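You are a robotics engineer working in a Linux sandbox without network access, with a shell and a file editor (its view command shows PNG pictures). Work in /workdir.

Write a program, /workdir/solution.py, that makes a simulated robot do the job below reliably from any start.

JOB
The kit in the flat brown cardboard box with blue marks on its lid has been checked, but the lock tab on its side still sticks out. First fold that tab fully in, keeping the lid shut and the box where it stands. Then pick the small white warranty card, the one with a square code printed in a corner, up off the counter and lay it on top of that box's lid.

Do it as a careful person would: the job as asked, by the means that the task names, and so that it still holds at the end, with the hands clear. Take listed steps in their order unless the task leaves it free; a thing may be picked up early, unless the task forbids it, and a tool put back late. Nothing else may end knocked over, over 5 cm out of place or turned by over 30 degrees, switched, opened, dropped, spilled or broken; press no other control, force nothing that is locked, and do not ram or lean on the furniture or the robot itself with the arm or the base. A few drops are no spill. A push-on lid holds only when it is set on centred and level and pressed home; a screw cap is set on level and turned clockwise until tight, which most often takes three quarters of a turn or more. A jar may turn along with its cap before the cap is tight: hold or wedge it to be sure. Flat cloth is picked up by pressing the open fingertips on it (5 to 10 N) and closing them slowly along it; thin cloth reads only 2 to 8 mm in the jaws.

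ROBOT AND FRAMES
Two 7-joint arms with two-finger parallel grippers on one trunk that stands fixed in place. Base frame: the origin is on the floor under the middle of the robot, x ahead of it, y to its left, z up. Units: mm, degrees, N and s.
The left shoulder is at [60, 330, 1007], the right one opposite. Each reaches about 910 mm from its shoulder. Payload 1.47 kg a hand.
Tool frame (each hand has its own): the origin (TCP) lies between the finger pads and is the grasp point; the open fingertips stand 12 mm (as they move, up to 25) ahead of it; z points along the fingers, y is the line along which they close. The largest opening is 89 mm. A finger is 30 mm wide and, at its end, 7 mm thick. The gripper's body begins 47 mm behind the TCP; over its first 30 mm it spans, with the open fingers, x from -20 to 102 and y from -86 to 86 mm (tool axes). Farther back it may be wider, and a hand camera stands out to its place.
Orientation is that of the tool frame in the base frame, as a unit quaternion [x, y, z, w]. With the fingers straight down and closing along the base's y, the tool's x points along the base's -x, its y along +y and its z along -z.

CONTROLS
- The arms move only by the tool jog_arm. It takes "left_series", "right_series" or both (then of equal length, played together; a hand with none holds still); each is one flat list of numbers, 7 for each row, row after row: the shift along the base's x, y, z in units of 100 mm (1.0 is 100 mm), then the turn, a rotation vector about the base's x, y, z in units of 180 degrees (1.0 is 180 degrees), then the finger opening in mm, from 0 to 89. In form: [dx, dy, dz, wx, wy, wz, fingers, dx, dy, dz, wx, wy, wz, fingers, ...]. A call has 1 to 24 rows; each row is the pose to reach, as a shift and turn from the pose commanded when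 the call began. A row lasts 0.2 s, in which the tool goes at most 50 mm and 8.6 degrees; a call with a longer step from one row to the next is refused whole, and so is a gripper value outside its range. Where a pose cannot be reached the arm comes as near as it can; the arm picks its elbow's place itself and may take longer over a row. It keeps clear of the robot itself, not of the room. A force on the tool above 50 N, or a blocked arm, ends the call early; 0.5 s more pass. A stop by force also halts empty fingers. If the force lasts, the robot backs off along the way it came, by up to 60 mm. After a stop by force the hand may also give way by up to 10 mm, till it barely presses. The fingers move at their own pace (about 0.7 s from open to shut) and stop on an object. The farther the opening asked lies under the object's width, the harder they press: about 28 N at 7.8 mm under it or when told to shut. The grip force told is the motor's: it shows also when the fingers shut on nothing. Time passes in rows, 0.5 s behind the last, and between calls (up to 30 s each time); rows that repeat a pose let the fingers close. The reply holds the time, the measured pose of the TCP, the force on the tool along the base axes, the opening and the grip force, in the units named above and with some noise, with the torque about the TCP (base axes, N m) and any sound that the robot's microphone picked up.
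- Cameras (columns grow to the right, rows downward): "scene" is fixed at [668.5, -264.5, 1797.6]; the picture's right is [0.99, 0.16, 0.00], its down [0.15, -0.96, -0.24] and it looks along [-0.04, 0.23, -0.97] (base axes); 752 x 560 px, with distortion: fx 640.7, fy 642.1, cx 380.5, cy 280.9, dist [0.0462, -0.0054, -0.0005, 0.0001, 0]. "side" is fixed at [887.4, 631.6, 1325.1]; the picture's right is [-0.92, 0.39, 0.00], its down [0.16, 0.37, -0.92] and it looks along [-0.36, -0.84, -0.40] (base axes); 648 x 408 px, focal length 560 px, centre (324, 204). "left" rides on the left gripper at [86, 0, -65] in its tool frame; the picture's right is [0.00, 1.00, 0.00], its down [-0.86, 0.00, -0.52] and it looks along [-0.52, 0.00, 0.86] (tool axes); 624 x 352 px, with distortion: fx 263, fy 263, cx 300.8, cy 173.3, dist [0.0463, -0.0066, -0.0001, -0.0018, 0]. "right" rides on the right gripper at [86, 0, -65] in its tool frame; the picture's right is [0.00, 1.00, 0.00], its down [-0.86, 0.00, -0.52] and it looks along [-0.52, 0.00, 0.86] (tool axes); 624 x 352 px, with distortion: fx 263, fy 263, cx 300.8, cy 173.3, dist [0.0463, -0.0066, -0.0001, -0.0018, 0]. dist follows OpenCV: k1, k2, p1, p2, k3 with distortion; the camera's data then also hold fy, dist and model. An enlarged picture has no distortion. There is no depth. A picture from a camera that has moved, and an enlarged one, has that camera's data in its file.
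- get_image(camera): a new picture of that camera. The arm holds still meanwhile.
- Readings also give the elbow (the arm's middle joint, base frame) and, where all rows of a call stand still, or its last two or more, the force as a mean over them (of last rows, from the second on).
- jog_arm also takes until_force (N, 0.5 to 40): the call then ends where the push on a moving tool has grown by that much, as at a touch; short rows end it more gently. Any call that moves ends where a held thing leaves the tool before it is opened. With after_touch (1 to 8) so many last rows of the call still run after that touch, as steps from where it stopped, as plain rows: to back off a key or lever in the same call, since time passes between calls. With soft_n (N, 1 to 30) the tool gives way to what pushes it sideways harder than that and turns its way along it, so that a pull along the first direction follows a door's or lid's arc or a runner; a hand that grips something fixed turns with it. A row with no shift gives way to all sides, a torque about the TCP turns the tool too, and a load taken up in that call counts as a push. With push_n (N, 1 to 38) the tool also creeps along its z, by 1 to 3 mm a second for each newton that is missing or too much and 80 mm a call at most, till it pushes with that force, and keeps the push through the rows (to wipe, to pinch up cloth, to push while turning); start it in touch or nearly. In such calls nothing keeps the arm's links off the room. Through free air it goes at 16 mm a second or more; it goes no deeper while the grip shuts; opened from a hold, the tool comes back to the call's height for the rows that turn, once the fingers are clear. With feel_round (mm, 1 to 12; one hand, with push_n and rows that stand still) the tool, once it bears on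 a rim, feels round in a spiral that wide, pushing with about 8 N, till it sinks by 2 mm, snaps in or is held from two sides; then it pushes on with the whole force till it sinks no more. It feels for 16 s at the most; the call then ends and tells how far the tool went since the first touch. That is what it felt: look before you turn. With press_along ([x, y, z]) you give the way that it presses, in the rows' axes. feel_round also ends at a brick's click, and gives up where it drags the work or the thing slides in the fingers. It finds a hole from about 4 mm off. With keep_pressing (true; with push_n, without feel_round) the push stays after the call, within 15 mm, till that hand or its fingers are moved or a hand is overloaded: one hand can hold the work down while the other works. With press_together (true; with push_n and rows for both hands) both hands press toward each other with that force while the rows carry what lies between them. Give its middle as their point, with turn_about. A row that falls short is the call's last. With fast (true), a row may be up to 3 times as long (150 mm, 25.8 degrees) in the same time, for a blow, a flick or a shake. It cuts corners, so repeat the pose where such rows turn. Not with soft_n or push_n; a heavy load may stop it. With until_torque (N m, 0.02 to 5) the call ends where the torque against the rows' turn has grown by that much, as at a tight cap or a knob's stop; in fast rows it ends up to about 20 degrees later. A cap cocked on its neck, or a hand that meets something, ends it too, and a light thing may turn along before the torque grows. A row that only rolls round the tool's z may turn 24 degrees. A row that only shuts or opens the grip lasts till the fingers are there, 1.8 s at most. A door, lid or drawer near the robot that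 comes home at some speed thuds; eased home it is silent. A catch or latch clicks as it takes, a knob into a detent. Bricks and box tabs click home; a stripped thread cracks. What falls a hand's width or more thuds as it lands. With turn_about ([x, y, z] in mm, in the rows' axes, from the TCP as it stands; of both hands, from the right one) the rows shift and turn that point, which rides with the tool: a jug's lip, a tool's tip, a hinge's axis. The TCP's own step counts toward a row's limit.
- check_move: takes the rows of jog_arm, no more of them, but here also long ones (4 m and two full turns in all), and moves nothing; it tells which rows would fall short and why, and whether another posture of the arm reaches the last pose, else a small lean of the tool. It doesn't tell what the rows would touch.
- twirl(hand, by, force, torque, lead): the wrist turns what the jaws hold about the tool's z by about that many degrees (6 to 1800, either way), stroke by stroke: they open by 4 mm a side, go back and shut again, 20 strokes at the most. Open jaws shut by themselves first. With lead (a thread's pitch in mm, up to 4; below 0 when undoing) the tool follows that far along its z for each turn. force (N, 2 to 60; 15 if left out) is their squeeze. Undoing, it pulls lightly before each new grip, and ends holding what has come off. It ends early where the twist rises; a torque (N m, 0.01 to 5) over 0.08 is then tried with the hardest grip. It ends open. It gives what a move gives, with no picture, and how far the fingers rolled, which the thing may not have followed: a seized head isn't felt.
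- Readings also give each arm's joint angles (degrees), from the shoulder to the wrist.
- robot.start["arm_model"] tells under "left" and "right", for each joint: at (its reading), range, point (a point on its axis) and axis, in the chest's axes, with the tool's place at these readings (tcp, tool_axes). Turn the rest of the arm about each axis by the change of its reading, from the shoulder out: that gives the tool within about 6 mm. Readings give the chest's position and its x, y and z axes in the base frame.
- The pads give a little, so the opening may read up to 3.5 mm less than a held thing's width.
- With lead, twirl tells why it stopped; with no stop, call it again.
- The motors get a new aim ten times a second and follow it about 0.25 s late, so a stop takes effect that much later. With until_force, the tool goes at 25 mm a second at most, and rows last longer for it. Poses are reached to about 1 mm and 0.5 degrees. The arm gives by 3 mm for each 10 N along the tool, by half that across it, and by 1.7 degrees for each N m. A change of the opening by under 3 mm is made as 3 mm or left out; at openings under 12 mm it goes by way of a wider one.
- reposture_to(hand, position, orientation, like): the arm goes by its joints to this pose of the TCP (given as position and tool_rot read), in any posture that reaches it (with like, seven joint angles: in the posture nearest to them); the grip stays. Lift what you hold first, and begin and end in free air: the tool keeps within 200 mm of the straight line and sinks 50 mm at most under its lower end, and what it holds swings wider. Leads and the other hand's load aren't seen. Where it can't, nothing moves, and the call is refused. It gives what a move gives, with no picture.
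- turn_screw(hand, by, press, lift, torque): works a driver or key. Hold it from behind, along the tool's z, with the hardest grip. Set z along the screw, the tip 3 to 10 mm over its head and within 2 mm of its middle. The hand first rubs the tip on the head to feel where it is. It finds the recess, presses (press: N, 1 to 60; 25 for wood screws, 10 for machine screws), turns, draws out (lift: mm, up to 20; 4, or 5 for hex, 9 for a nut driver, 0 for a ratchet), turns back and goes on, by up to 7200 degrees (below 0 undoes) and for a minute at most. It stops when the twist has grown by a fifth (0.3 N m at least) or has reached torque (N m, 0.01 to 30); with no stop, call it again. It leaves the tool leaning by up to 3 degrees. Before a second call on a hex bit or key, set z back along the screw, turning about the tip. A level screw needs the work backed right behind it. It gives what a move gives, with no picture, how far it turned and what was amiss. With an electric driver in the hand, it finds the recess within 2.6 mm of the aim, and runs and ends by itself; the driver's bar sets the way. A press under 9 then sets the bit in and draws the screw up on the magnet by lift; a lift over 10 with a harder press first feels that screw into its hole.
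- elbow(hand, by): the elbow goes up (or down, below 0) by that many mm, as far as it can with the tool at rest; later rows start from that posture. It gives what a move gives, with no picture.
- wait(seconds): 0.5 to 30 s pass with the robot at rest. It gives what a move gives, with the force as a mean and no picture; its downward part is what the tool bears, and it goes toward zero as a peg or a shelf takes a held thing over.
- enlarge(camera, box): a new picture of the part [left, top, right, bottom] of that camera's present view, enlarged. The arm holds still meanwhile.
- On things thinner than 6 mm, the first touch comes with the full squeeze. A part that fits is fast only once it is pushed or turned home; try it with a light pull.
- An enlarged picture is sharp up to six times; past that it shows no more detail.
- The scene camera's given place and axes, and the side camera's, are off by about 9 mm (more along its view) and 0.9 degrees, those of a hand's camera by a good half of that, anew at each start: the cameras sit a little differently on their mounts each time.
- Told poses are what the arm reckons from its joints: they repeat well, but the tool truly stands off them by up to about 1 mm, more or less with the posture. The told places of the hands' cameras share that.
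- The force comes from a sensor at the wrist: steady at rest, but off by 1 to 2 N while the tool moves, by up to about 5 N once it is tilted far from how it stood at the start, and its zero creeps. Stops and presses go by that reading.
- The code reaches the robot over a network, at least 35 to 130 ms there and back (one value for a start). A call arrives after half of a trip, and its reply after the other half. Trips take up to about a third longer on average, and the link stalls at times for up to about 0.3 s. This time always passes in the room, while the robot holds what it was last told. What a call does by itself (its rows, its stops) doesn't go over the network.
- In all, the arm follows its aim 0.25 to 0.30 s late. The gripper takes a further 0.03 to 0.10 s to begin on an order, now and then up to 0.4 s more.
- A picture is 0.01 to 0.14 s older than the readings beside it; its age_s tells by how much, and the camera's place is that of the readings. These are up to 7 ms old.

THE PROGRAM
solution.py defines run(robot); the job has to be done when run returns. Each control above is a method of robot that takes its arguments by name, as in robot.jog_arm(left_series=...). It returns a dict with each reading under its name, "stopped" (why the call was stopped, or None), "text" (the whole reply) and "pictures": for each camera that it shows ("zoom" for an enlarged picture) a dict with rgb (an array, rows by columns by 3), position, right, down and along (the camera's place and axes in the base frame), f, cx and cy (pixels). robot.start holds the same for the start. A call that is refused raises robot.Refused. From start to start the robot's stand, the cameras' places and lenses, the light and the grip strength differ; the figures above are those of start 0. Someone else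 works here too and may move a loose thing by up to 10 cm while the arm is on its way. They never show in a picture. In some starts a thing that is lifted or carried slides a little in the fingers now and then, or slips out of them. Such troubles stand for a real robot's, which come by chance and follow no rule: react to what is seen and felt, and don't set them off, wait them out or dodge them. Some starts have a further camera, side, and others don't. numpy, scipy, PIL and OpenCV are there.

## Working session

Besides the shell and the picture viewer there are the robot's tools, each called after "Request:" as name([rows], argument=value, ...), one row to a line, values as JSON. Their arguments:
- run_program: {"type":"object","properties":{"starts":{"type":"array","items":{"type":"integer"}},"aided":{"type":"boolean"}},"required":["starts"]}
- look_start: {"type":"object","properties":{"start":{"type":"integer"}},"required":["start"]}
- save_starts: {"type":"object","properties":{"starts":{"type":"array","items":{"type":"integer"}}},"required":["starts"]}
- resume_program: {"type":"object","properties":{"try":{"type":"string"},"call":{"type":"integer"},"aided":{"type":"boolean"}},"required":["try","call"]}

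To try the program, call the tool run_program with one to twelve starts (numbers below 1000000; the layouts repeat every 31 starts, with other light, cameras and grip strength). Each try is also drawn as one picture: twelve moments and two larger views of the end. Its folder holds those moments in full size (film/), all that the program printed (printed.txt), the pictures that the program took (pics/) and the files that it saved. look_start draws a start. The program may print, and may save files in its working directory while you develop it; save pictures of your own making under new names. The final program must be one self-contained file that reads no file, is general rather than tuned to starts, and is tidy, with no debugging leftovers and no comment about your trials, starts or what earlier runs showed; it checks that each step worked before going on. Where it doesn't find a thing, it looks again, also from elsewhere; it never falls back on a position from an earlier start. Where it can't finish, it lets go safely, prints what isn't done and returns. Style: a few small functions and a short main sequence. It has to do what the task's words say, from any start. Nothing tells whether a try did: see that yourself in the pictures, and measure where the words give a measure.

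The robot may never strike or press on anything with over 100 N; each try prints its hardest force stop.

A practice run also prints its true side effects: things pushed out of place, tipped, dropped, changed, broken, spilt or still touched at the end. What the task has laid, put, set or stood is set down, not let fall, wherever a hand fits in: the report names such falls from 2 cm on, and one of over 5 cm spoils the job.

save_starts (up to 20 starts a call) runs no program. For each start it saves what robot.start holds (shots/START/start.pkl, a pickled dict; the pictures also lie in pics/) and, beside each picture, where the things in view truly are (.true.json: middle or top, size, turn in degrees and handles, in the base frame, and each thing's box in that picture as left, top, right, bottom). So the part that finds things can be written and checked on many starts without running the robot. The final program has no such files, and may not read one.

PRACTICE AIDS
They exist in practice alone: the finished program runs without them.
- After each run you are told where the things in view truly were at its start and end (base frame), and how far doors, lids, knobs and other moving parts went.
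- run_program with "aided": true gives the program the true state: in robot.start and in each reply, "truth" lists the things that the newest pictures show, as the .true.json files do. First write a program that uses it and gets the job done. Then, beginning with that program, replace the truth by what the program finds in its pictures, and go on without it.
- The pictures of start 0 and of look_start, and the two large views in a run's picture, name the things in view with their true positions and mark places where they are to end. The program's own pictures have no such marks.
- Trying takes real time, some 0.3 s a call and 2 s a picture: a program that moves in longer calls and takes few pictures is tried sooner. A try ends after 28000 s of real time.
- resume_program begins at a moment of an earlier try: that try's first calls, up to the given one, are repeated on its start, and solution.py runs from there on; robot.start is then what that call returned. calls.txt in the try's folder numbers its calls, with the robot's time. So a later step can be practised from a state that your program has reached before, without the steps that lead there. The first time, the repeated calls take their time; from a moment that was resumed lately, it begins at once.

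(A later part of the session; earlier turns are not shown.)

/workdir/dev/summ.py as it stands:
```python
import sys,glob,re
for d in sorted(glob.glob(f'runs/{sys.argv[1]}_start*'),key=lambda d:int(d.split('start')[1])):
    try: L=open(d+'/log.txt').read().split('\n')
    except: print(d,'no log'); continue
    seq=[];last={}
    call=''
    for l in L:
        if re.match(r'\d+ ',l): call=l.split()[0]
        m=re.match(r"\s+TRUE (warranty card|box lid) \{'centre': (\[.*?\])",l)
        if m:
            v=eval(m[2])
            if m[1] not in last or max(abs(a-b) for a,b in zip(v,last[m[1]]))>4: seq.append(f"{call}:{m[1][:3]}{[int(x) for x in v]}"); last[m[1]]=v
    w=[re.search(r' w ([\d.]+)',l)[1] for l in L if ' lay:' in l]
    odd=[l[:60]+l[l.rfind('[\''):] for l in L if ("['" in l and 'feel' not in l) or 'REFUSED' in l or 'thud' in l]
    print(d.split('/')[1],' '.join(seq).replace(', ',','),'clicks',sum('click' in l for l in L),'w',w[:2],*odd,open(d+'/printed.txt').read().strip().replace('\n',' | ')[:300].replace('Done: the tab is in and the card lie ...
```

Request:
run_program(starts=[3,4,5,6,7,8,9,10,11,12,13,14], aided=true)

```text
start 3: the program ran to its end; ended at 204 s after 124 calls; force stops 0; side effects: none; picture: runs/013_start3/film.png
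truly, at the start (base frame, mm): lock tab middle [669.0, 33.0, 838.0], turned to 90.0 degrees (shut 0.0, open 150.0); warranty card middle [890.0, -300.0, 800.0], its own corners [[833.0, -270.0, 800.0], [880.0, -364.0, 800.0], [947.0, -330.0, 800.0], [900.0, -236.0, 800.0]], 100% lying open; box lid middle [737.0, -48.0, 870.0], turned to -0.0 degrees (shut 0.0, open 125.0); tuck flap middle [697.0, 25.0, 844.0], turned to 0.5 degrees (shut -17.0, open 90.0); right dust flap middle [652.0, -98.0, 844.0], turned to 0.6 degrees (shut -11.0, open 85.0)
truly, at the end (base frame, mm): lock tab middle [677.0, 18.0, 855.0], turned to -0.0 degrees (shut 0.0, open 150.0); warranty card middle [748.0, -45.0, 873.0], its own corners [[711.0, -98.0, 870.0], [810.0, -62.0, 877.0], [784.0, 8.0, 876.0], [686.0, -28.0, 871.0]], 100% lying open; box lid middle [737.0, -46.0, 870.0], turned to -0.0 degrees (shut 0.0, open 125.0)
truly, parts that move: lock tab turns from 0 (shut) to 150 (open) degrees: 90 at the start, -0 to 90 on the way, -0 at the end; box lid turns from 0 (shut) to 125 (open) degrees: -0 at the start, -0 to -0 on the way, -0 at the end; tuck flap turns from -17 (shut) to 90 (open) degrees: 0.5 at the start, 0.5 to 0.5 on the way, 0.5 at the end; right dust flap turns from -11 (shut) to 85 (open) degrees: 0.6 at the start, 0.6 to 0.6 on the way, 0.6 at the end; phone side button slides from 0 (shut) to 1 (open) mm: -0 at the start, -0 to -0 on the way, -0 at the end; mouse main button slides from 0 (shut) to 1 (open) mm: -0 at the start, -0 to -0 on the way, -0 at the end; mouse menu button slides from 0 (shut) to 1 (open) mm: -0 at the start, -0 to -0 on the way, -0 at the end; scroll wheel turns from 0 (shut) to 360 (open) degrees: -0 at the start, -0 to -0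 on the way, -0 at the end
Done: the tab is in and the card lies on the lid.

start 4: the program ran to its end; ended at 158 s after 96 calls; force stops 0; side effects: none; picture: runs/013_start4/film.png
truly, at the start (base frame, mm): lock tab middle [619.0, 33.0, 838.0], turned to 90.0 degrees (shut 0.0, open 150.0); warranty card middle [840.0, -300.0, 800.0], its own corners [[783.0, -270.0, 800.0], [830.0, -364.0, 800.0], [897.0, -330.0, 800.0], [850.0, -236.0, 800.0]], 100% lying open; box lid middle [687.0, -48.0, 870.0], turned to -0.0 degrees (shut 0.0, open 125.0); tuck flap middle [647.0, 25.0, 844.0], turned to 0.5 degrees (shut -17.0, open 90.0); right dust flap middle [602.0, -98.0, 844.0], turned to 0.6 degrees (shut -11.0, open 85.0); bag of steel fittings middle [643.0, -80.0, 819.0]; ballpoint pen middle [677.0, 252.0, 804.0], turned -26.0 degrees; pen cap middle [651.0, 303.0, 805.0], turned -28.0 degrees; cardboard box middle [688.0, -45.0, 839.0], turned -149.0 degrees; mobile phone middle [738.0, 173.0, 817.0], turned -77.0 degrees
truly, at the end (base frame, mm): lock tab middle [627.0, 17.0, 855.0], turned to -0.0 degrees (shut 0.0, open 150.0); warranty card middle [706.0, -39.0, 873.0], its own corners [[670.0, -93.0, 871.0], [768.0, -56.0, 877.0], [742.0, 14.0, 876.0], [644.0, -23.0, 871.0]], 100% lying open; box lid middle [687.0, -47.0, 870.0], turned to -0.0 degrees (shut 0.0, open 125.0); right dust flap middle [602.0, -97.0, 844.0], turned to 0.6 degrees (shut -11.0, open 85.0); pen cap middle [651.0, 303.0, 805.0], turned -28.0 degrees; steel mug middle [664.0, 467.0, 838.0], turned -29.0 degrees; ballpoint pen middle [677.0, 252.0, 804.0], turned -26.0 degrees; delivery note middle [692.0, 293.0, 800.0], its own corners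 [[595.0, 373.0, 800.0], [648.0, 175.0, 800.0], [789.0, 213.0, 800.0], [736.0, 411.0, 800.0]], 100% lying open; bag of steel fittings middle [643.0, -80.0, 816.0]
truly, parts that move: lock tab turns from 0 (shut) to 150 (open) degrees: 90 at the start, -0 to 90 on the way, -0 at the end; box lid turns from 0 (shut) to 125 (open) degrees: -0 at the start, -0 to -0 on the way, -0 at the end; tuck flap turns from -17 (shut) to 90 (open) degrees: 0.5 at the start, 0.5 to 0.5 on the way, 0.5 at the end; right dust flap turns from -11 (shut) to 85 (open) degrees: 0.6 at the start, 0.6 to 0.6 on the way, 0.6 at the end; left dust flap turns from -11 (shut) to 85 (open) degrees: 0.6 at the start, 0.6 to 0.6 on the way, 0.6 at the end; phone side button slides from 0 (shut) to 1 (open) mm: -0 at the start, -0 to -0 on the way, -0 at the end; mouse main button slides from 0 (shut) to 1 (open) mm: -0 at the start, -0 to -0 on the way, -0 at the end; mouse menu button slides from 0 (shut) to 1 (open) mm: -0 at the start, -0 to -0 on the way, -0 at the end
Done: the tab is in and the card lies on the lid.

start 5: the program ran to its end; ended at 209 s after 125 calls; force stops 0; side effects: none; picture: runs/013_start5/film.png
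truly, at the start (base frame, mm): lock tab middle [719.0, 33.0, 838.0], turned to 90.0 degrees (shut 0.0, open 150.0); warranty card middle [940.0, -300.0, 800.0], its own corners [[883.0, -270.0, 800.0], [930.0, -364.0, 800.0], [997.0, -330.0, 800.0], [950.0, -236.0, 800.0]], 100% lying open; box lid middle [787.0, -48.0, 870.0], turned to -0.0 degrees (shut 0.0, open 125.0); right dust flap middle [702.0, -98.0, 844.0], turned to 0.6 degrees (shut -11.0, open 85.0)
truly, at the end (base frame, mm): lock tab middle [728.0, 17.0, 855.0], turned to -0.0 degrees (shut 0.0, open 150.0); warranty card middle [802.0, -42.0, 873.0], its own corners [[765.0, -96.0, 871.0], [864.0, -60.0, 877.0], [838.0, 11.0, 876.0], [739.0, -25.0, 871.0]], 100% lying open; box lid middle [788.0, -47.0, 870.0], turned to -0.0 degrees (shut 0.0, open 125.0)
truly, parts that move: lock tab turns from 0 (shut) to 150 (open) degrees: 90 at the start, -0 to 90 on the way, -0 at the end; box lid turns from 0 (shut) to 125 (open) degrees: -0 at the start, -0 to -0 on the way, -0 at the end; right dust flap turns from -11 (shut) to 85 (open) degrees: 0.6 at the start, 0.6 to 0.6 on the way, 0.6 at the end; tuck flap turns from -17 (shut) to 90 (open) degrees: 0.5 at the start, 0.5 to 0.5 on the way, 0.5 at the end; left dust flap turns from -11 (shut) to 85 (open) degrees: 0.6 at the start, 0.6 to 0.6 on the way, 0.6 at the end; phone side button slides from 0 (shut) to 1 (open) mm: -0 at the start, -0 to -0 on the way, -0 at the end; mouse main button slides from 0 (shut) to 1 (open) mm: -0 at the start, -0 to -0 on the way, -0 at the end; mouse menu button slides from 0 (shut) to 1 (open) mm: -0 at the start, -0 to -0 on the way, -0 at the end
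Done: the tab is in and the card lies on the lid.

start 6: the program ran to its end; ended at 166 s after 96 calls; force stops 0; side effects: none; picture: runs/013_start6/film.png
truly, at the start (base frame, mm): lock tab middle [669.0, 33.0, 838.0], turned to 90.0 degrees (shut 0.0, open 150.0); warranty card middle [890.0, -300.0, 800.0], its own corners [[833.0, -270.0, 800.0], [880.0, -364.0, 800.0], [947.0, -330.0, 800.0], [900.0, -236.0, 800.0]], 100% lying open; box lid middle [737.0, -48.0, 870.0], turned to -0.0 degrees (shut 0.0, open 125.0); right dust flap middle [652.0, -98.0, 844.0], turned to 0.6 degrees (shut -11.0, open 85.0)
truly, at the end (base frame, mm): lock tab middle [677.0, 17.0, 855.0], turned to -0.0 degrees (shut 0.0, open 150.0); warranty card middle [744.0, -42.0, 873.0], its own corners [[708.0, -95.0, 872.0], [806.0, -60.0, 876.0], [781.0, 11.0, 876.0], [682.0, -25.0, 872.0]], 100% lying open; box lid middle [737.0, -48.0, 870.0], turned to -0.0 degrees (shut 0.0, open 125.0); pen cap middle [701.0, 303.0, 805.0], turned -28.0 degrees
truly, parts that move: lock tab turns from 0 (shut) to 150 (open) degrees: 90 at the start, -0 to 90 on the way, -0 at the end; box lid turns from 0 (shut) to 125 (open) degrees: -0 at the start, -0 to -0 on the way, -0 at the end; right dust flap turns from -11 (shut) to 85 (open) degrees: 0.6 at the start, 0.6 to 0.6 on the way, 0.6 at the end; tuck flap turns from -17 (shut) to 90 (open) degrees: 0.5 at the start, 0.5 to 0.5 on the way, 0.5 at the end; left dust flap turns from -11 (shut) to 85 (open) degrees: 0.6 at the start, 0.6 to 0.6 on the way, 0.6 at the end; mouse main button slides from 0 (shut) to 1 (open) mm: -0 at the start, -0 to -0 on the way, -0 at the end; mouse menu button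 slides from 0 (shut) to 1 (open) mm: -0 at the start, -0 to -0 on the way, -0 at the end; scroll wheel turns from 0 (shut) to 360 (open) degrees: -0 at the start, -0 to -0 on the way, -0 at the end
Done: the tab is in and the card lies on the lid.

start 7: the program ran to its end; ended at 209 s after 124 calls; force stops 0; side effects: none; picture: runs/013_start7/film.png
truly, at the start (base frame, mm): lock tab middle [619.0, 33.0, 838.0], turned to 90.0 degrees (shut 0.0, open 150.0); warranty card middle [840.0, -300.0, 800.0], its own corners [[783.0, -270.0, 800.0], [830.0, -364.0, 800.0], [897.0, -330.0, 800.0], [850.0, -236.0, 800.0]], 100% lying open; box lid middle [687.0, -48.0, 870.0], turned to -0.0 degrees (shut 0.0, open 125.0); tuck flap middle [647.0, 25.0, 844.0], turned to 0.5 degrees (shut -17.0, open 90.0); right dust flap middle [602.0, -98.0, 844.0], turned to 0.6 degrees (shut -11.0, open 85.0); cardboard box middle [688.0, -45.0, 839.0], turned -149.0 degrees; ballpoint pen middle [677.0, 252.0, 804.0], turned -26.0 degrees
truly, at the end (base frame, mm): lock tab middle [627.0, 18.0, 855.0], turned to -0.0 degrees (shut 0.0, open 150.0); warranty card middle [706.0, -49.0, 874.0], its own corners [[670.0, -102.0, 872.0], [768.0, -65.0, 877.0], [741.0, 5.0, 876.0], [644.0, -32.0, 874.0]], 100% lying open; box lid middle [687.0, -46.0, 870.0], turned to -0.0 degrees (shut 0.0, open 125.0); right dust flap middle [602.0, -96.0, 844.0], turned to 0.6 degrees (shut -11.0, open 85.0); pen cap middle [651.0, 303.0, 805.0], turned -28.0 degrees; steel mug middle [664.0, 467.0, 838.0], turned -29.0 degrees; ballpoint pen middle [677.0, 252.0, 804.0], turned -26.0 degrees; delivery note middle [692.0, 293.0, 800.0], its own corners [[595.0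, 373.0, 800.0], [648.0, 175.0, 800.0], [789.0, 213.0, 800.0], [736.0, 411.0, 800.0]], 100% lying open
truly, parts that move: lock tab turns from 0 (shut) to 150 (open) degrees: 90 at the start, -0 to 91.3 on the way, -0 at the end; box lid turns from 0 (shut) to 125 (open) degrees: -0 at the start, -0 to -0 on the way, -0 at the end; tuck flap turns from -17 (shut) to 90 (open) degrees: 0.5 at the start, 0.5 to 0.5 on the way, 0.5 at the end; right dust flap turns from -11 (shut) to 85 (open) degrees: 0.6 at the start, 0.6 to 0.6 on the way, 0.6 at the end; mouse main button slides from 0 (shut) to 1 (open) mm: -0 at the start, -0 to -0 on the way, -0 at the end; mouse menu button slides from 0 (shut) to 1 (open) mm: -0 at the start, -0 to -0 on the way, -0 at the end; scroll wheel turns from 0 (shut) to 360 (open) degrees: -0 at the start, -0 to -0 on the way, -0 at the end; laptop next arrow key slides from 0 (shut) to 1 (open) mm: -0 at the start, -0 to -0 on the way, -0 at the end
Done: the tab is in and the card lies on the lid.

start 8: the program ran to its end; ended at 160 s after 96 calls; force stops 0; side effects: none; picture: runs/013_start8/film.png
truly, at the start (base frame, mm): lock tab middle [719.0, 33.0, 838.0], turned to 90.0 degrees (shut 0.0, open 150.0); warranty card middle [940.0, -300.0, 800.0], its own corners [[883.0, -270.0, 800.0], [930.0, -364.0, 800.0], [997.0, -330.0, 800.0], [950.0, -236.0, 800.0]], 100% lying open; box lid middle [787.0, -48.0, 870.0], turned to -0.0 degrees (shut 0.0, open 125.0); tuck flap middle [747.0, 25.0, 844.0], turned to 0.5 degrees (shut -17.0, open 90.0); pen cap middle [751.0, 303.0, 805.0], turned -28.0 degrees; ballpoint pen middle [777.0, 252.0, 804.0], turned -26.0 degrees; bag of steel fittings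 middle [743.0, -80.0, 819.0]
truly, at the end (base frame, mm): lock tab middle [726.0, 17.0, 855.0], turned to -0.0 degrees (shut 0.0, open 150.0); warranty card middle [791.0, -42.0, 872.0], its own corners [[754.0, -95.0, 868.0], [853.0, -60.0, 876.0], [828.0, 10.0, 875.0], [729.0, -24.0, 867.0]], 100% lying open; box lid middle [786.0, -47.0, 870.0], turned to -0.0 degrees (shut 0.0, open 125.0)
truly, parts that move: lock tab turns from 0 (shut) to 150 (open) degrees: 90 at the start, -0 to 90 on the way, -0 at the end; box lid turns from 0 (shut) to 125 (open) degrees: -0 at the start, -0 to -0 on the way, -0 at the end; tuck flap turns from -17 (shut) to 90 (open) degrees: 0.5 at the start, 0.5 to 0.5 on the way, 0.5 at the end; left dust flap turns from -11 (shut) to 85 (open) degrees: 0.6 at the start, 0.6 to 0.6 on the way, 0.6 at the end; phone side button slides from 0 (shut) to 1 (open) mm: -0 at the start, -0 to -0 on the way, -0 at the end; mouse main button slides from 0 (shut) to 1 (open) mm: -0 at the start, -0 to -0 on the way, -0 at the end; mouse menu button slides from 0 (shut) to 1 (open) mm: -0 at the start, -0 to -0 on the way, -0 at the end; scroll wheel turns from 0 (shut) to 360 (open) degrees: -0 at the start, -0 to -0 on the way, -0 at the end
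Done: the tab is in and the card lies on the lid.

start 9: the program ran to its end; ended at 162 s after 96 calls; force stops 0; side effects: none; picture: runs/013_start9/film.png
truly, at the start (base frame, mm): lock tab middle [669.0, 33.0, 838.0], turned to 90.0 degrees (shut 0.0, open 150.0); warranty card middle [890.0, -300.0, 800.0], its own corners [[833.0, -270.0, 800.0], [880.0, -364.0, 800.0], [947.0, -330.0, 800.0], [900.0, -236.0, 800.0]], 100% lying open; box lid middle [737.0, -48.0, 870.0], turned to -0.0 degrees (shut 0.0, open 125.0); tuck flap middle [697.0, 25.0, 844.0], turned to 0.5 degrees (shut -17.0, open 90.0); right dust flap middle [652.0, -98.0, 844.0], turned to 0.6 degrees (shut -11.0, open 85.0)
truly, at the end (base frame, mm): lock tab middle [677.0, 17.0, 855.0], turned to -0.0 degrees (shut 0.0, open 150.0); warranty card middle [747.0, -43.0, 872.0], its own corners [[710.0, -96.0, 869.0], [809.0, -61.0, 877.0], [784.0, 10.0, 876.0], [686.0, -25.0, 868.0]], 100% lying open; box lid middle [737.0, -47.0, 870.0], turned to -0.0 degrees (shut 0.0, open 125.0); right dust flap middle [652.0, -97.0, 844.0], turned to 0.6 degrees (shut -11.0, open 85.0); pen cap middle [701.0, 303.0, 805.0], turned -28.0 degrees
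truly, parts that move: lock tab turns from 0 (shut) to 150 (open) degrees: 90 at the start, -0 to 90 on the way, -0 at the end; box lid turns from 0 (shut) to 125 (open) degrees: -0 at the start, -0 to -0 on the way, -0 at the end; tuck flap turns from -17 (shut) to 90 (open) degrees: 0.5 at the start, 0.5 to 0.5 on the way, 0.5 at the end; right dust flap turns from -11 (shut) to 85 (open) degrees: 0.6 at the start, 0.6 to 0.6 on the way, 0.6 at the end; left dust flap turns from -11 (shut) to 85 (open) degrees: 0.6 at the start, 0.6 to 0.6 on the way, 0.6 at the end; mouse main button slides from 0 (shut) to 1 (open) mm: -0 at the start, -0 to -0 on the way, -0 at the end; mouse menu button slides from 0 (shut) to 1 (open) mm: -0 at the start, -0 to -0 on the way, -0 at the end; scroll wheel turns from 0 (shut) to 360 (open) degrees: -0 at the start, -0 to -0 on the way, -0 at the end
Done: the tab is in and the card lies on the lid.

start 10: the program ran to its end; ended at 153 s after 96 calls; force stops 0; side effects: none; picture: runs/013_start10/film.png
truly, at the start (base frame, mm): lock tab middle [619.0, 33.0, 838.0], turned to 90.0 degrees (shut 0.0, open 150.0); warranty card middle [840.0, -300.0, 800.0], its own corners [[783.0, -270.0, 800.0], [830.0, -364.0, 800.0], [897.0, -330.0, 800.0], [850.0, -236.0, 800.0]], 100% lying open; box lid middle [687.0, -48.0, 870.0], turned to -0.0 degrees (shut 0.0, open 125.0); right dust flap middle [602.0, -98.0, 844.0], turned to 0.6 degrees (shut -11.0, open 85.0); tuck flap middle [647.0, 25.0, 844.0], turned to 0.5 degrees (shut -17.0, open 90.0); bag of steel fittings middle [643.0, -80.0, 819.0]
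truly, at the end (base frame, mm): lock tab middle [627.0, 17.0, 855.0], turned to -0.0 degrees (shut 0.0, open 150.0); warranty card middle [695.0, -48.0, 873.0], its own corners [[658.0, -100.0, 872.0], [757.0, -66.0, 876.0], [732.0, 5.0, 876.0], [633.0, -30.0, 872.0]], 100% lying open; box lid middle [687.0, -47.0, 870.0], turned to -0.0 degrees (shut 0.0, open 125.0); pen cap middle [651.0, 303.0, 805.0], turned -28.0 degrees; steel mug middle [664.0, 467.0, 838.0], turned -29.0 degrees; ballpoint pen middle [677.0, 252.0, 804.0], turned -26.0 degrees; delivery note middle [692.0, 293.0, 800.0], its own corners [[595.0, 373.0, 800.0], [648.0, 175.0, 800.0], [789.0, 213.0, 800.0], [736.0, 411.0, 800.0]], 100% lying open; bag of steel fittings middle [642.0, -80.0, 816.0]
truly, parts that move: lock tab turns from 0 (shut) to 150 (open) degrees: 90 at the start, 0 to 90 on the way, -0 at the end; box lid turns from 0 (shut) to 125 (open) degrees: -0 at the start, -0 to -0 on the way, -0 at the end; right dust flap turns from -11 (shut) to 85 (open) degrees: 0.6 at the start, 0.6 to 0.6 on the way, 0.6 at the end; tuck flap turns from -17 (shut) to 90 (open) degrees: 0.5 at the start, 0.5 to 0.5 on the way, 0.5 at the end; left dust flap turns from -11 (shut) to 85 (open) degrees: 0.6 at the start, 0.6 to 0.6 on the way, 0.6 at the end; mouse main button slides from 0 (shut) to 1 (open) mm: -0 at the start, -0 to -0 on the way, -0 at the end; scroll wheel turns from 0 (shut) to 360 (open) degrees: -0 at the start, -0 to -0 on the way, -0 at the end; mouse menu button slides from 0 (shut) to 1 (open) mm: -0 at the start, -0 to -0 on the way, -0 at the end
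Done: the tab is in and the card lies on the lid.

start 11: the program ran to its end; ended at 163 s after 96 calls; force stops 0; side effects: none; picture: runs/013_start11/film.png
truly, at the start (base frame, mm): lock tab middle [719.0, 33.0, 838.0], turned to 90.0 degrees (shut 0.0, open 150.0); warranty card middle [940.0, -300.0, 800.0], its own corners [[883.0, -270.0, 800.0], [930.0, -364.0, 800.0], [997.0, -330.0, 800.0], [950.0, -236.0, 800.0]], 100% lying open; box lid middle [787.0, -48.0, 870.0], turned to -0.0 degrees (shut 0.0, open 125.0); right dust flap middle [702.0, -98.0, 844.0], turned to 0.6 degrees (shut -11.0, open 85.0)
truly, at the end (base frame, mm): lock tab middle [727.0, 17.0, 855.0], turned to -0.0 degrees (shut 0.0, open 150.0); warranty card middle [803.0, -46.0, 873.0], its own corners [[766.0, -99.0, 871.0], [865.0, -63.0, 877.0], [839.0, 8.0, 876.0], [741.0, -28.0, 872.0]], 100% lying open; box lid middle [787.0, -48.0, 870.0], turned to -0.0 degrees (shut 0.0, open 125.0)
truly, parts that move: lock tab turns from 0 (shut) to 150 (open) degrees: 90 at the start, 0 to 90 on the way, -0 at the end; box lid turns from 0 (shut) to 125 (open) degrees: -0 at the start, -0 to -0 on the way, -0 at the end; right dust flap turns from -11 (shut) to 85 (open) degrees: 0.6 at the start, 0.6 to 0.6 on the way, 0.6 at the end; tuck flap turns from -17 (shut) to 90 (open) degrees: 0.5 at the start, 0.5 to 0.5 on the way, 0.5 at the end; mouse main button slides from 0 (shut) to 1 (open) mm: -0 at the start, -0 to -0 on the way, -0 at the end; mouse menu button slides from 0 (shut) to 1 (open) mm: -0 at the start, -0 to -0 on the way, -0 at the end; scroll wheel turns from 0 (shut) to 360 (open) degrees: -0 at the start, -0 to -0 on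 the way, -0 at the end; phone side button slides from 0 (shut) to 1 (open) mm: -0 at the start, -0 to -0 on the way, -0 at the end
Done: the tab is in and the card lies on the lid.

start 12: the program ran to its end; ended at 155 s after 96 calls; force stops 0; side effects: none; picture: runs/013_start12/film.png
truly, at the start (base frame, mm): lock tab middle [669.0, 33.0, 838.0], turned to 90.0 degrees (shut 0.0, open 150.0); warranty card middle [890.0, -300.0, 800.0], its own corners [[833.0, -270.0, 800.0], [880.0, -364.0, 800.0], [947.0, -330.0, 800.0], [900.0, -236.0, 800.0]], 100% lying open; box lid middle [737.0, -48.0, 870.0], turned to -0.0 degrees (shut 0.0, open 125.0); right dust flap middle [652.0, -98.0, 844.0], turned to 0.6 degrees (shut -11.0, open 85.0)
truly, at the end (base frame, mm): lock tab middle [677.0, 17.0, 855.0], turned to 0.0 degrees (shut 0.0, open 150.0); warranty card middle [752.0, -53.0, 873.0], its own corners [[716.0, -106.0, 872.0], [814.0, -69.0, 877.0], [788.0, 1.0, 876.0], [690.0, -36.0, 874.0]], 100% lying open; box lid middle [737.0, -48.0, 870.0], turned to -0.0 degrees (shut 0.0, open 125.0); pen cap middle [701.0, 303.0, 805.0], turned -28.0 degrees
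truly, parts that move: lock tab turns from 0 (shut) to 150 (open) degrees: 90 at the start, 0 to 90 on the way, 0 at the end; box lid turns from 0 (shut) to 125 (open) degrees: -0 at the start, -0 to -0 on the way, -0 at the end; right dust flap turns from -11 (shut) to 85 (open) degrees: 0.6 at the start, 0.6 to 0.6 on the way, 0.6 at the end; tuck flap turns from -17 (shut) to 90 (open) degrees: 0.5 at the start, 0.5 to 0.5 on the way, 0.5 at the end; left dust flap turns from -11 (shut) to 85 (open) degrees: 0.6 at the start, 0.6 to 0.6 on the way, 0.6 at the end; mouse main button slides from 0 (shut) to 1 (open) mm: -0 at the start, -0 to -0 on the way, -0 at the end; mouse menu button slides from 0 (shut) to 1 (open) mm: -0 at the start, -0 to -0 on the way, -0 at the end; scroll wheel turns from 0 (shut) to 360 (open) degrees: -0 at the start, -0 to -0 on the way, -0 at the end
Done: the tab is in and the card lies on the lid.

start 13: the program ran to its end; ended at 156 s after 96 calls; force stops 0; side effects: none; picture: runs/013_start13/film.png
truly, at the start (base frame, mm): lock tab middle [619.0, 33.0, 838.0], turned to 90.0 degrees (shut 0.0, open 150.0); warranty card middle [840.0, -300.0, 800.0], its own corners [[783.0, -270.0, 800.0], [830.0, -364.0, 800.0], [897.0, -330.0, 800.0], [850.0, -236.0, 800.0]], 100% lying open; box lid middle [687.0, -48.0, 870.0], turned to -0.0 degrees (shut 0.0, open 125.0); right dust flap middle [602.0, -98.0, 844.0], turned to 0.6 degrees (shut -11.0, open 85.0); tuck flap middle [647.0, 25.0, 844.0], turned to 0.5 degrees (shut -17.0, open 90.0); cardboard box middle [688.0, -45.0, 839.0], turned -149.0 degrees
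truly, at the end (base frame, mm): lock tab middle [627.0, 18.0, 855.0], turned to -0.0 degrees (shut 0.0, open 150.0); warranty card middle [691.0, -42.0, 872.0], its own corners [[656.0, -95.0, 868.0], [754.0, -58.0, 876.0], [727.0, 12.0, 875.0], [629.0, -25.0, 867.0]], 100% lying open; box lid middle [687.0, -46.0, 870.0], turned to -0.0 degrees (shut 0.0, open 125.0); right dust flap middle [602.0, -96.0, 844.0], turned to 0.6 degrees (shut -11.0, open 85.0); pen cap middle [651.0, 303.0, 805.0], turned -28.0 degrees; steel mug middle [664.0, 467.0, 838.0], turned -29.0 degrees; ballpoint pen middle [677.0, 252.0, 804.0], turned -26.0 degrees; delivery note middle [692.0, 293.0, 800.0], its own corners [[595.0, 373.0, 800.0], [648.0, 175.0, 800.0], [789.0, 213.0, 800.0], [736.0, 411.0, 800.0]], 100% lying open
truly, parts that move: lock tab turns from 0 (shut) to 150 (open) degrees: 90 at the start, -0 to 90 on the way, -0 at the end; box lid turns from 0 (shut) to 125 (open) degrees: -0 at the start, -0 to -0 on the way, -0 at the end; right dust flap turns from -11 (shut) to 85 (open) degrees: 0.6 at the start, 0.6 to 0.6 on the way, 0.6 at the end; tuck flap turns from -17 (shut) to 90 (open) degrees: 0.5 at the start, 0.5 to 0.5 on the way, 0.5 at the end; mouse main button slides from 0 (shut) to 1 (open) mm: -0 at the start, -0 to -0 on the way, -0 at the end; mouse menu button slides from 0 (shut) to 1 (open) mm: -0 at the start, -0 to -0 on the way, -0 at the end; scroll wheel turns from 0 (shut) to 360 (open) degrees: -0 at the start, -0 to -0 on the way, -0 at the end; laptop next arrow key slides from 0 (shut) to 1 (open) mm: -0 at the start, -0 to -0 on the way, -0 at the end
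Done: the tab is in and the card lies on the lid.

start 14: the program ran to its end; ended at 156 s after 96 calls; force stops 0; side effects: none; picture: runs/013_start14/film.png
truly, at the start (base frame, mm): lock tab middle [719.0, 33.0, 838.0], turned to 90.0 degrees (shut 0.0, open 150.0); warranty card middle [940.0, -300.0, 800.0], its own corners [[883.0, -270.0, 800.0], [930.0, -364.0, 800.0], [997.0, -330.0, 800.0], [950.0, -236.0, 800.0]], 100% lying open; box lid middle [787.0, -48.0, 870.0], turned to -0.0 degrees (shut 0.0, open 125.0); right dust flap middle [702.0, -98.0, 844.0], turned to 0.6 degrees (shut -11.0, open 85.0)
truly, at the end (base frame, mm): lock tab middle [727.0, 17.0, 855.0], turned to -0.0 degrees (shut 0.0, open 150.0); warranty card middle [800.0, -48.0, 873.0], its own corners [[764.0, -101.0, 870.0], [862.0, -65.0, 877.0], [837.0, 6.0, 876.0], [738.0, -30.0, 871.0]], 100% lying open; box lid middle [787.0, -47.0, 870.0], turned to -0.0 degrees (shut 0.0, open 125.0)
truly, parts that move: lock tab turns from 0 (shut) to 150 (open) degrees: 90 at the start, 0 to 90 on the way, -0 at the end; box lid turns from 0 (shut) to 125 (open) degrees: -0 at the start, -0 to -0 on the way, -0 at the end; right dust flap turns from -11 (shut) to 85 (open) degrees: 0.6 at the start, 0.6 to 0.6 on the way, 0.6 at the end; tuck flap turns from -17 (shut) to 90 (open) degrees: 0.5 at the start, 0.5 to 0.5 on the way, 0.5 at the end; left dust flap turns from -11 (shut) to 85 (open) degrees: 0.6 at the start, 0.6 to 0.6 on the way, 0.6 at the end; mouse main button slides from 0 (shut) to 1 (open) mm: -0 at the start, -0 to -0 on the way, -0 at the end; mouse menu button slides from 0 (shut) to 1 (open) mm: -0 at the start, -0 to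 -0 on the way, -0 at the end; scroll wheel turns from 0 (shut) to 360 (open) degrees: -0 at the start, -0 to -0 on the way, -0 at the end
Done: the tab is in and the card lies on the lid.
```

```bash
cd /workdir; python3 dev/summ.py 013
```

```text
013_start3 5:war[890,-300,800] 5:box[737,-48,870] 90:war[727,-309,800] 99:war[665,-308,800] 121:war[748,-45,873] clicks 1 w ['1.5', '1.5'] OK
013_start4 5:war[840,-300,800] 5:box[687,-48,870] 62:war[671,-303,800] 71:war[615,-303,800] 93:war[706,-39,873] clicks 1 w ['1.7', '1.7'] OK
013_start5 5:war[940,-300,800] 5:box[787,-48,870] 91:war[773,-311,800] 100:war[715,-314,800] 122:war[802,-42,873] clicks 1 w ['1.5', '1.5'] OK
013_start6 5:war[890,-300,800] 5:box[737,-48,870] 62:war[720,-301,800] 71:war[659,-302,800] 93:war[744,-42,873] clicks 1 w ['1.6', '1.6'] OK
013_start7 5:war[840,-300,800] 5:box[687,-48,870] 90:war[675,-315,800] 99:war[616,-316,800] 121:war[706,-49,874] clicks 1 w ['1.5', '1.5'] OK
013_start8 5:war[940,-300,800] 5:box[787,-48,870] 62:war[770,-311,800] 71:war[710,-313,800] 93:war[791,-42,872] clicks 1 w ['1.6', '1.6'] OK
013_start9 5:war[890,-300,800] 5:box[737,-48,870] 62:war[722,-309,800] 71:war[661,-309,800] 93:war[747,-43,872] clicks 1 w ['1.8', '1.8'] OK
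013_start10 5:war[840,-300,800] 5:box[687,-48,870] 62:war[673,-320,800] 71:war[618,-325,800] 93:war[695,-48,873] clicks 1 w ['1.6', '1.6'] OK
013_start11 5:war[940,-300,800] 5:box[787,-48,870] 62:war[776,-318,800] 71:war[715,-322,800] 93:war[803,-46,873] clicks 1 w ['1.6', '1.6'] OK
013_start12 5:war[890,-300,800] 5:box[737,-48,870] 62:war[726,-317,800] 71:war[666,-317,800] 93:war[752,-53,873] clicks 1 w ['1.6', '1.6'] OK
013_start13 5:war[840,-300,800] 5:box[687,-48,870] 62:war[668,-305,800] 71:war[611,-307,800] 93:war[691,-42,872] clicks 1 w ['1.5', '1.5'] OK
013_start14 5:war[940,-300,800] 5:box[787,-48,870] 62:war[776,-313,800] 71:war[714,-313,800] 93:war[800,-48,873] clicks 1 w ['1.6', '1.6'] OK
```

```bash
cd /workdir; for s in 3 5 7 4 6; do echo == $s; grep -E "sweep_tab:(349|35[4-9]|36)|find_tab|TRUE lock" runs/013_start$s/log.txt | head -16 | grep -v "sweep_tab:35[68]" | uniq | cut -c1-175; done
```

```text
== 3
      TRUE lock tab {'centre': [669.0, 33.0, 838.0], 'now': 90.0, 'pivot': [677.0, 18.0, 837.0]}
    find_tab (array([671. ,  21.4, 855.9]), 119.5, '')
18 34.5 l feel:232<sweep_tab:349 [722.5  49.6 847.6] F [-0.5, 0.0, 1.2] w 0.0 [ -42   84   74   98  -65   16 -113] ['stopped in row 15 (left hand): the force on the tool chang
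21 40.1 l feel:232<sweep_tab:354 [649.6  59.8 807.2] F [0.0, -0.2, 1.7] w 0.0 [ -47   76   62  112  -75    2 -101] ['stopped in row 11 (left hand): the force on the tool chang
25 47.1 l feel:232<sweep_tab:361 [661.9  36.8 830. ] F [-0.2, 0.6, 1.8] w 0.0 [-43  74  64 109 -73   3 -99] ['stopped in row 4 (left hand): the force on the tool changed ']
26 48.3 l feel:232<sweep_tab:361 [661.8  36.4 830.4] F [-0.2, 0.7, 2.0] w 0.0 [-43  74  64 109 -73   3 -99] ['stopped in row 3 (left hand): the force on the tool changed ']
      TRUE lock tab {'centre': [669.0, 32.0, 845.0], 'now': 67.9, 'pivot': [677.0, 18.0, 837.0]}
    find_tab (array([669.5,  20.4, 854.9]), 119.6, '')
46 83.8 l feel:232<sweep_tab:349 [719.7  48.7 846.6] F [-0.1, 0.4, 1.4] w 0.0 [ -42   83   73   99  -66   15 -112] ['stopped in row 15 (left hand): the force on the tool chang
49 88.8 l feel:232<sweep_tab:354 [647.8  58.9 807.1] F [-0.1, -0.1, 1.4] w 0.0 [-46  74  61 112 -76   0 -98] ['stopped in row 11 (left hand): the force on the tool changed']
== 5
      TRUE lock tab {'centre': [719.0, 33.0, 838.0], 'now': 90.0, 'pivot': [727.0, 18.0, 837.0]}
    find_tab (array([727.5,  21.5, 852.3]), 118.8, '')
18 35.0 l feel:232<sweep_tab:349 [776.4  51.8 847.5] F [0.2, 1.9, 1.9] w 0.0 [ -34   83   73   85  -46   20 -130] ['stopped in row 14 (left hand): the force on the tool change
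21 40.7 l feel:232<sweep_tab:354 [704.4  63.  807. ] F [0.3, 1.7, 2.8] w 0.0 [ -42   79   65  103  -52    7 -124] ['stopped in row 11 (left hand): the force on the tool change
26 48.6 l feel:232<sweep_tab:361 [716.7  40.9 838.4] F [-0.5, 2.6, 3.0] w 0.0 [ -39   76   67  100  -50    9 -122] ['stopped in row 3 (left hand): the force on the tool change
27 49.8 l feel:232<sweep_tab:361 [716.3  40.4 838.3] F [0.2, 1.8, 2.1] w 0.0 [ -39   76   67  100  -50    9 -122] ['stopped in row 3 (left hand): the force on the tool changed
      TRUE lock tab {'centre': [720.0, 30.0, 848.0], 'now': 56.9, 'pivot': [728.0, 18.0, 837.0]}
    find_tab (array([727. ,  20.7, 851.5]), 119.1, '')
47 85.7 l feel:232<sweep_tab:349 [776.2  51.8 848.2] F [0.2, 2.0, 1.9] w 0.0 [ -34   83   72   85  -46   19 -130] ['stopped in row 13 (left hand): the force on the tool change
== 7
      TRUE lock tab {'centre': [619.0, 33.0, 838.0], 'now': 90.0, 'pivot': [627.0, 18.0, 837.0]}
    find_tab (array([627.8,  15.2, 841.8]), 119.0, '')
18 34.5 l feel:232<sweep_tab:349 [674.9  50.3 848.3] F [-0.7, -1.0, 0.4] w 0.0 [ -48   80   72  108  -74   12 -103] ['stopped in row 11 (left hand): the force on the tool chan
21 40.9 l feel:232<sweep_tab:354 [601.7  62.  806.9] F [-0.8, -0.9, 0.7] w 0.0 [ -51   73   62  117 -101    0  -75] ['stopped in row 11 (left hand): the force on the tool chan
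25 46.5 l feel:232<sweep_tab:361 [614.3  39.2 821.6] F [-0.8, -0.7, 0.6] w 0.0 [-47  72  63 114 -98   1 -75] ['stopped in row 2 (left hand): the force on the tool changed ']
26 47.8 l feel:232<sweep_tab:361 [614.4  39.1 822.1] F [-0.9, -0.9, 0.7] w 0.0 [-47  72  63 114 -98   1 -75] ['stopped in row 3 (left hand): the force on the tool changed ']
      TRUE lock tab {'centre': [619.0, 33.0, 839.0], 'now': 86.5, 'pivot': [628.0, 18.0, 837.0]}
    find_tab (array([627.9,  15.8, 842.8]), 118.9, '')
46 83.2 l feel:232<sweep_tab:349 [674.7  51.6 847.2] F [-0.8, -0.9, 0.3] w 0.0 [ -46   74   68  110  -64    7 -109] ['stopped in row 10 (left hand): the force on the tool chan
49 89.0 l feel:232<sweep_tab:354 [602.2  63.7 806.9] F [-0.3, -1.3, 0.7] w 0.0 [-43  61  52 122 -69 -14 -99] ['stopped in row 11 (left hand): the force on the tool changed']
== 4
      TRUE lock tab {'centre': [619.0, 33.0, 838.0], 'now': 90.0, 'pivot': [627.0, 18.0, 837.0]}
    find_tab (array([630.7,  23.5, 854. ]), 119.7, '')
18 35.3 l feel:232<sweep_tab:349 [679.4  54.4 848.1] F [1.4, -0.4, 0.8] w 0.0 [ 16  52 -19  88 -81 -56 -37] ['stopped in row 14 (left hand): the force on the tool changed']
21 40.8 l feel:232<sweep_tab:354 [606.9  64.8 807.8] F [1.4, -0.4, 1.0] w 0.0 [ 17  46 -17 112 -69 -58 -60] ['stopped in row 11 (left hand): the force on the tool changed']
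28 50.3 l feel:232<sweep_tab:361 [623.7  33.8 852.2] F [1.1, -0.5, 0.8] w 0.0 [ 19  42 -16 107 -74 -53 -50] ['heard: click', 'stopped in row 4 (left hand): the force on the to
29 52.4 l feel:232<sweep_tab:361 [628.7  28.2 852. ] F [1.0, -0.2, 0.8] w 0.0 [ 19  43 -15 105 -74 -52 -48] ['stopped in row 8 (left hand): the force on the tool changed ']
      TRUE lock tab {'centre': [627.0, 17.0, 855.0], 'now': -0.0, 'pivot': [628.0, 19.0, 837.0]}
== 6
      TRUE lock tab {'centre': [669.0, 33.0, 838.0], 'now': 90.0, 'pivot': [677.0, 18.0, 837.0]}
    find_tab (array([679.6,  16.8, 832.6]), 119.0, '')
18 32.4 l feel:232<sweep_tab:349 [726.1  52.3 847.7] F [-0.1, 0.7, 0.2] w 0.0 [ -41   79   71   98  -55   13 -120] ['stopped in row 10 (left hand): the force on the tool chang
21 38.5 l feel:232<sweep_tab:354 [654.2  63.8 806.6] F [-0.1, 0.7, 0.7] w 0.0 [ -46   72   61  114  -61   -2 -112] ['stopped in row 11 (left hand): the force on the tool chang
28 50.4 l feel:232<sweep_tab:361 [674.5  25.9 852.1] F [-0.2, 0.4, 0.1] w 0.0 [ -40   69   64  109  -58    2 -109] ['heard: click', 'stopped in row 10 (left hand): the force o
29 51.6 l feel:232<sweep_tab:361 [674.7  25.6 852. ] F [-0.4, 0.9, -0.2] w 0.0 [ -40   69   64  109  -58    2 -109] ['stopped in row 2 (left hand): the force on the tool chang
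      TRUE lock tab {'centre': [677.0, 17.0, 855.0], 'now': -0.0, 'pivot': [678.0, 18.0, 837.0]}
```

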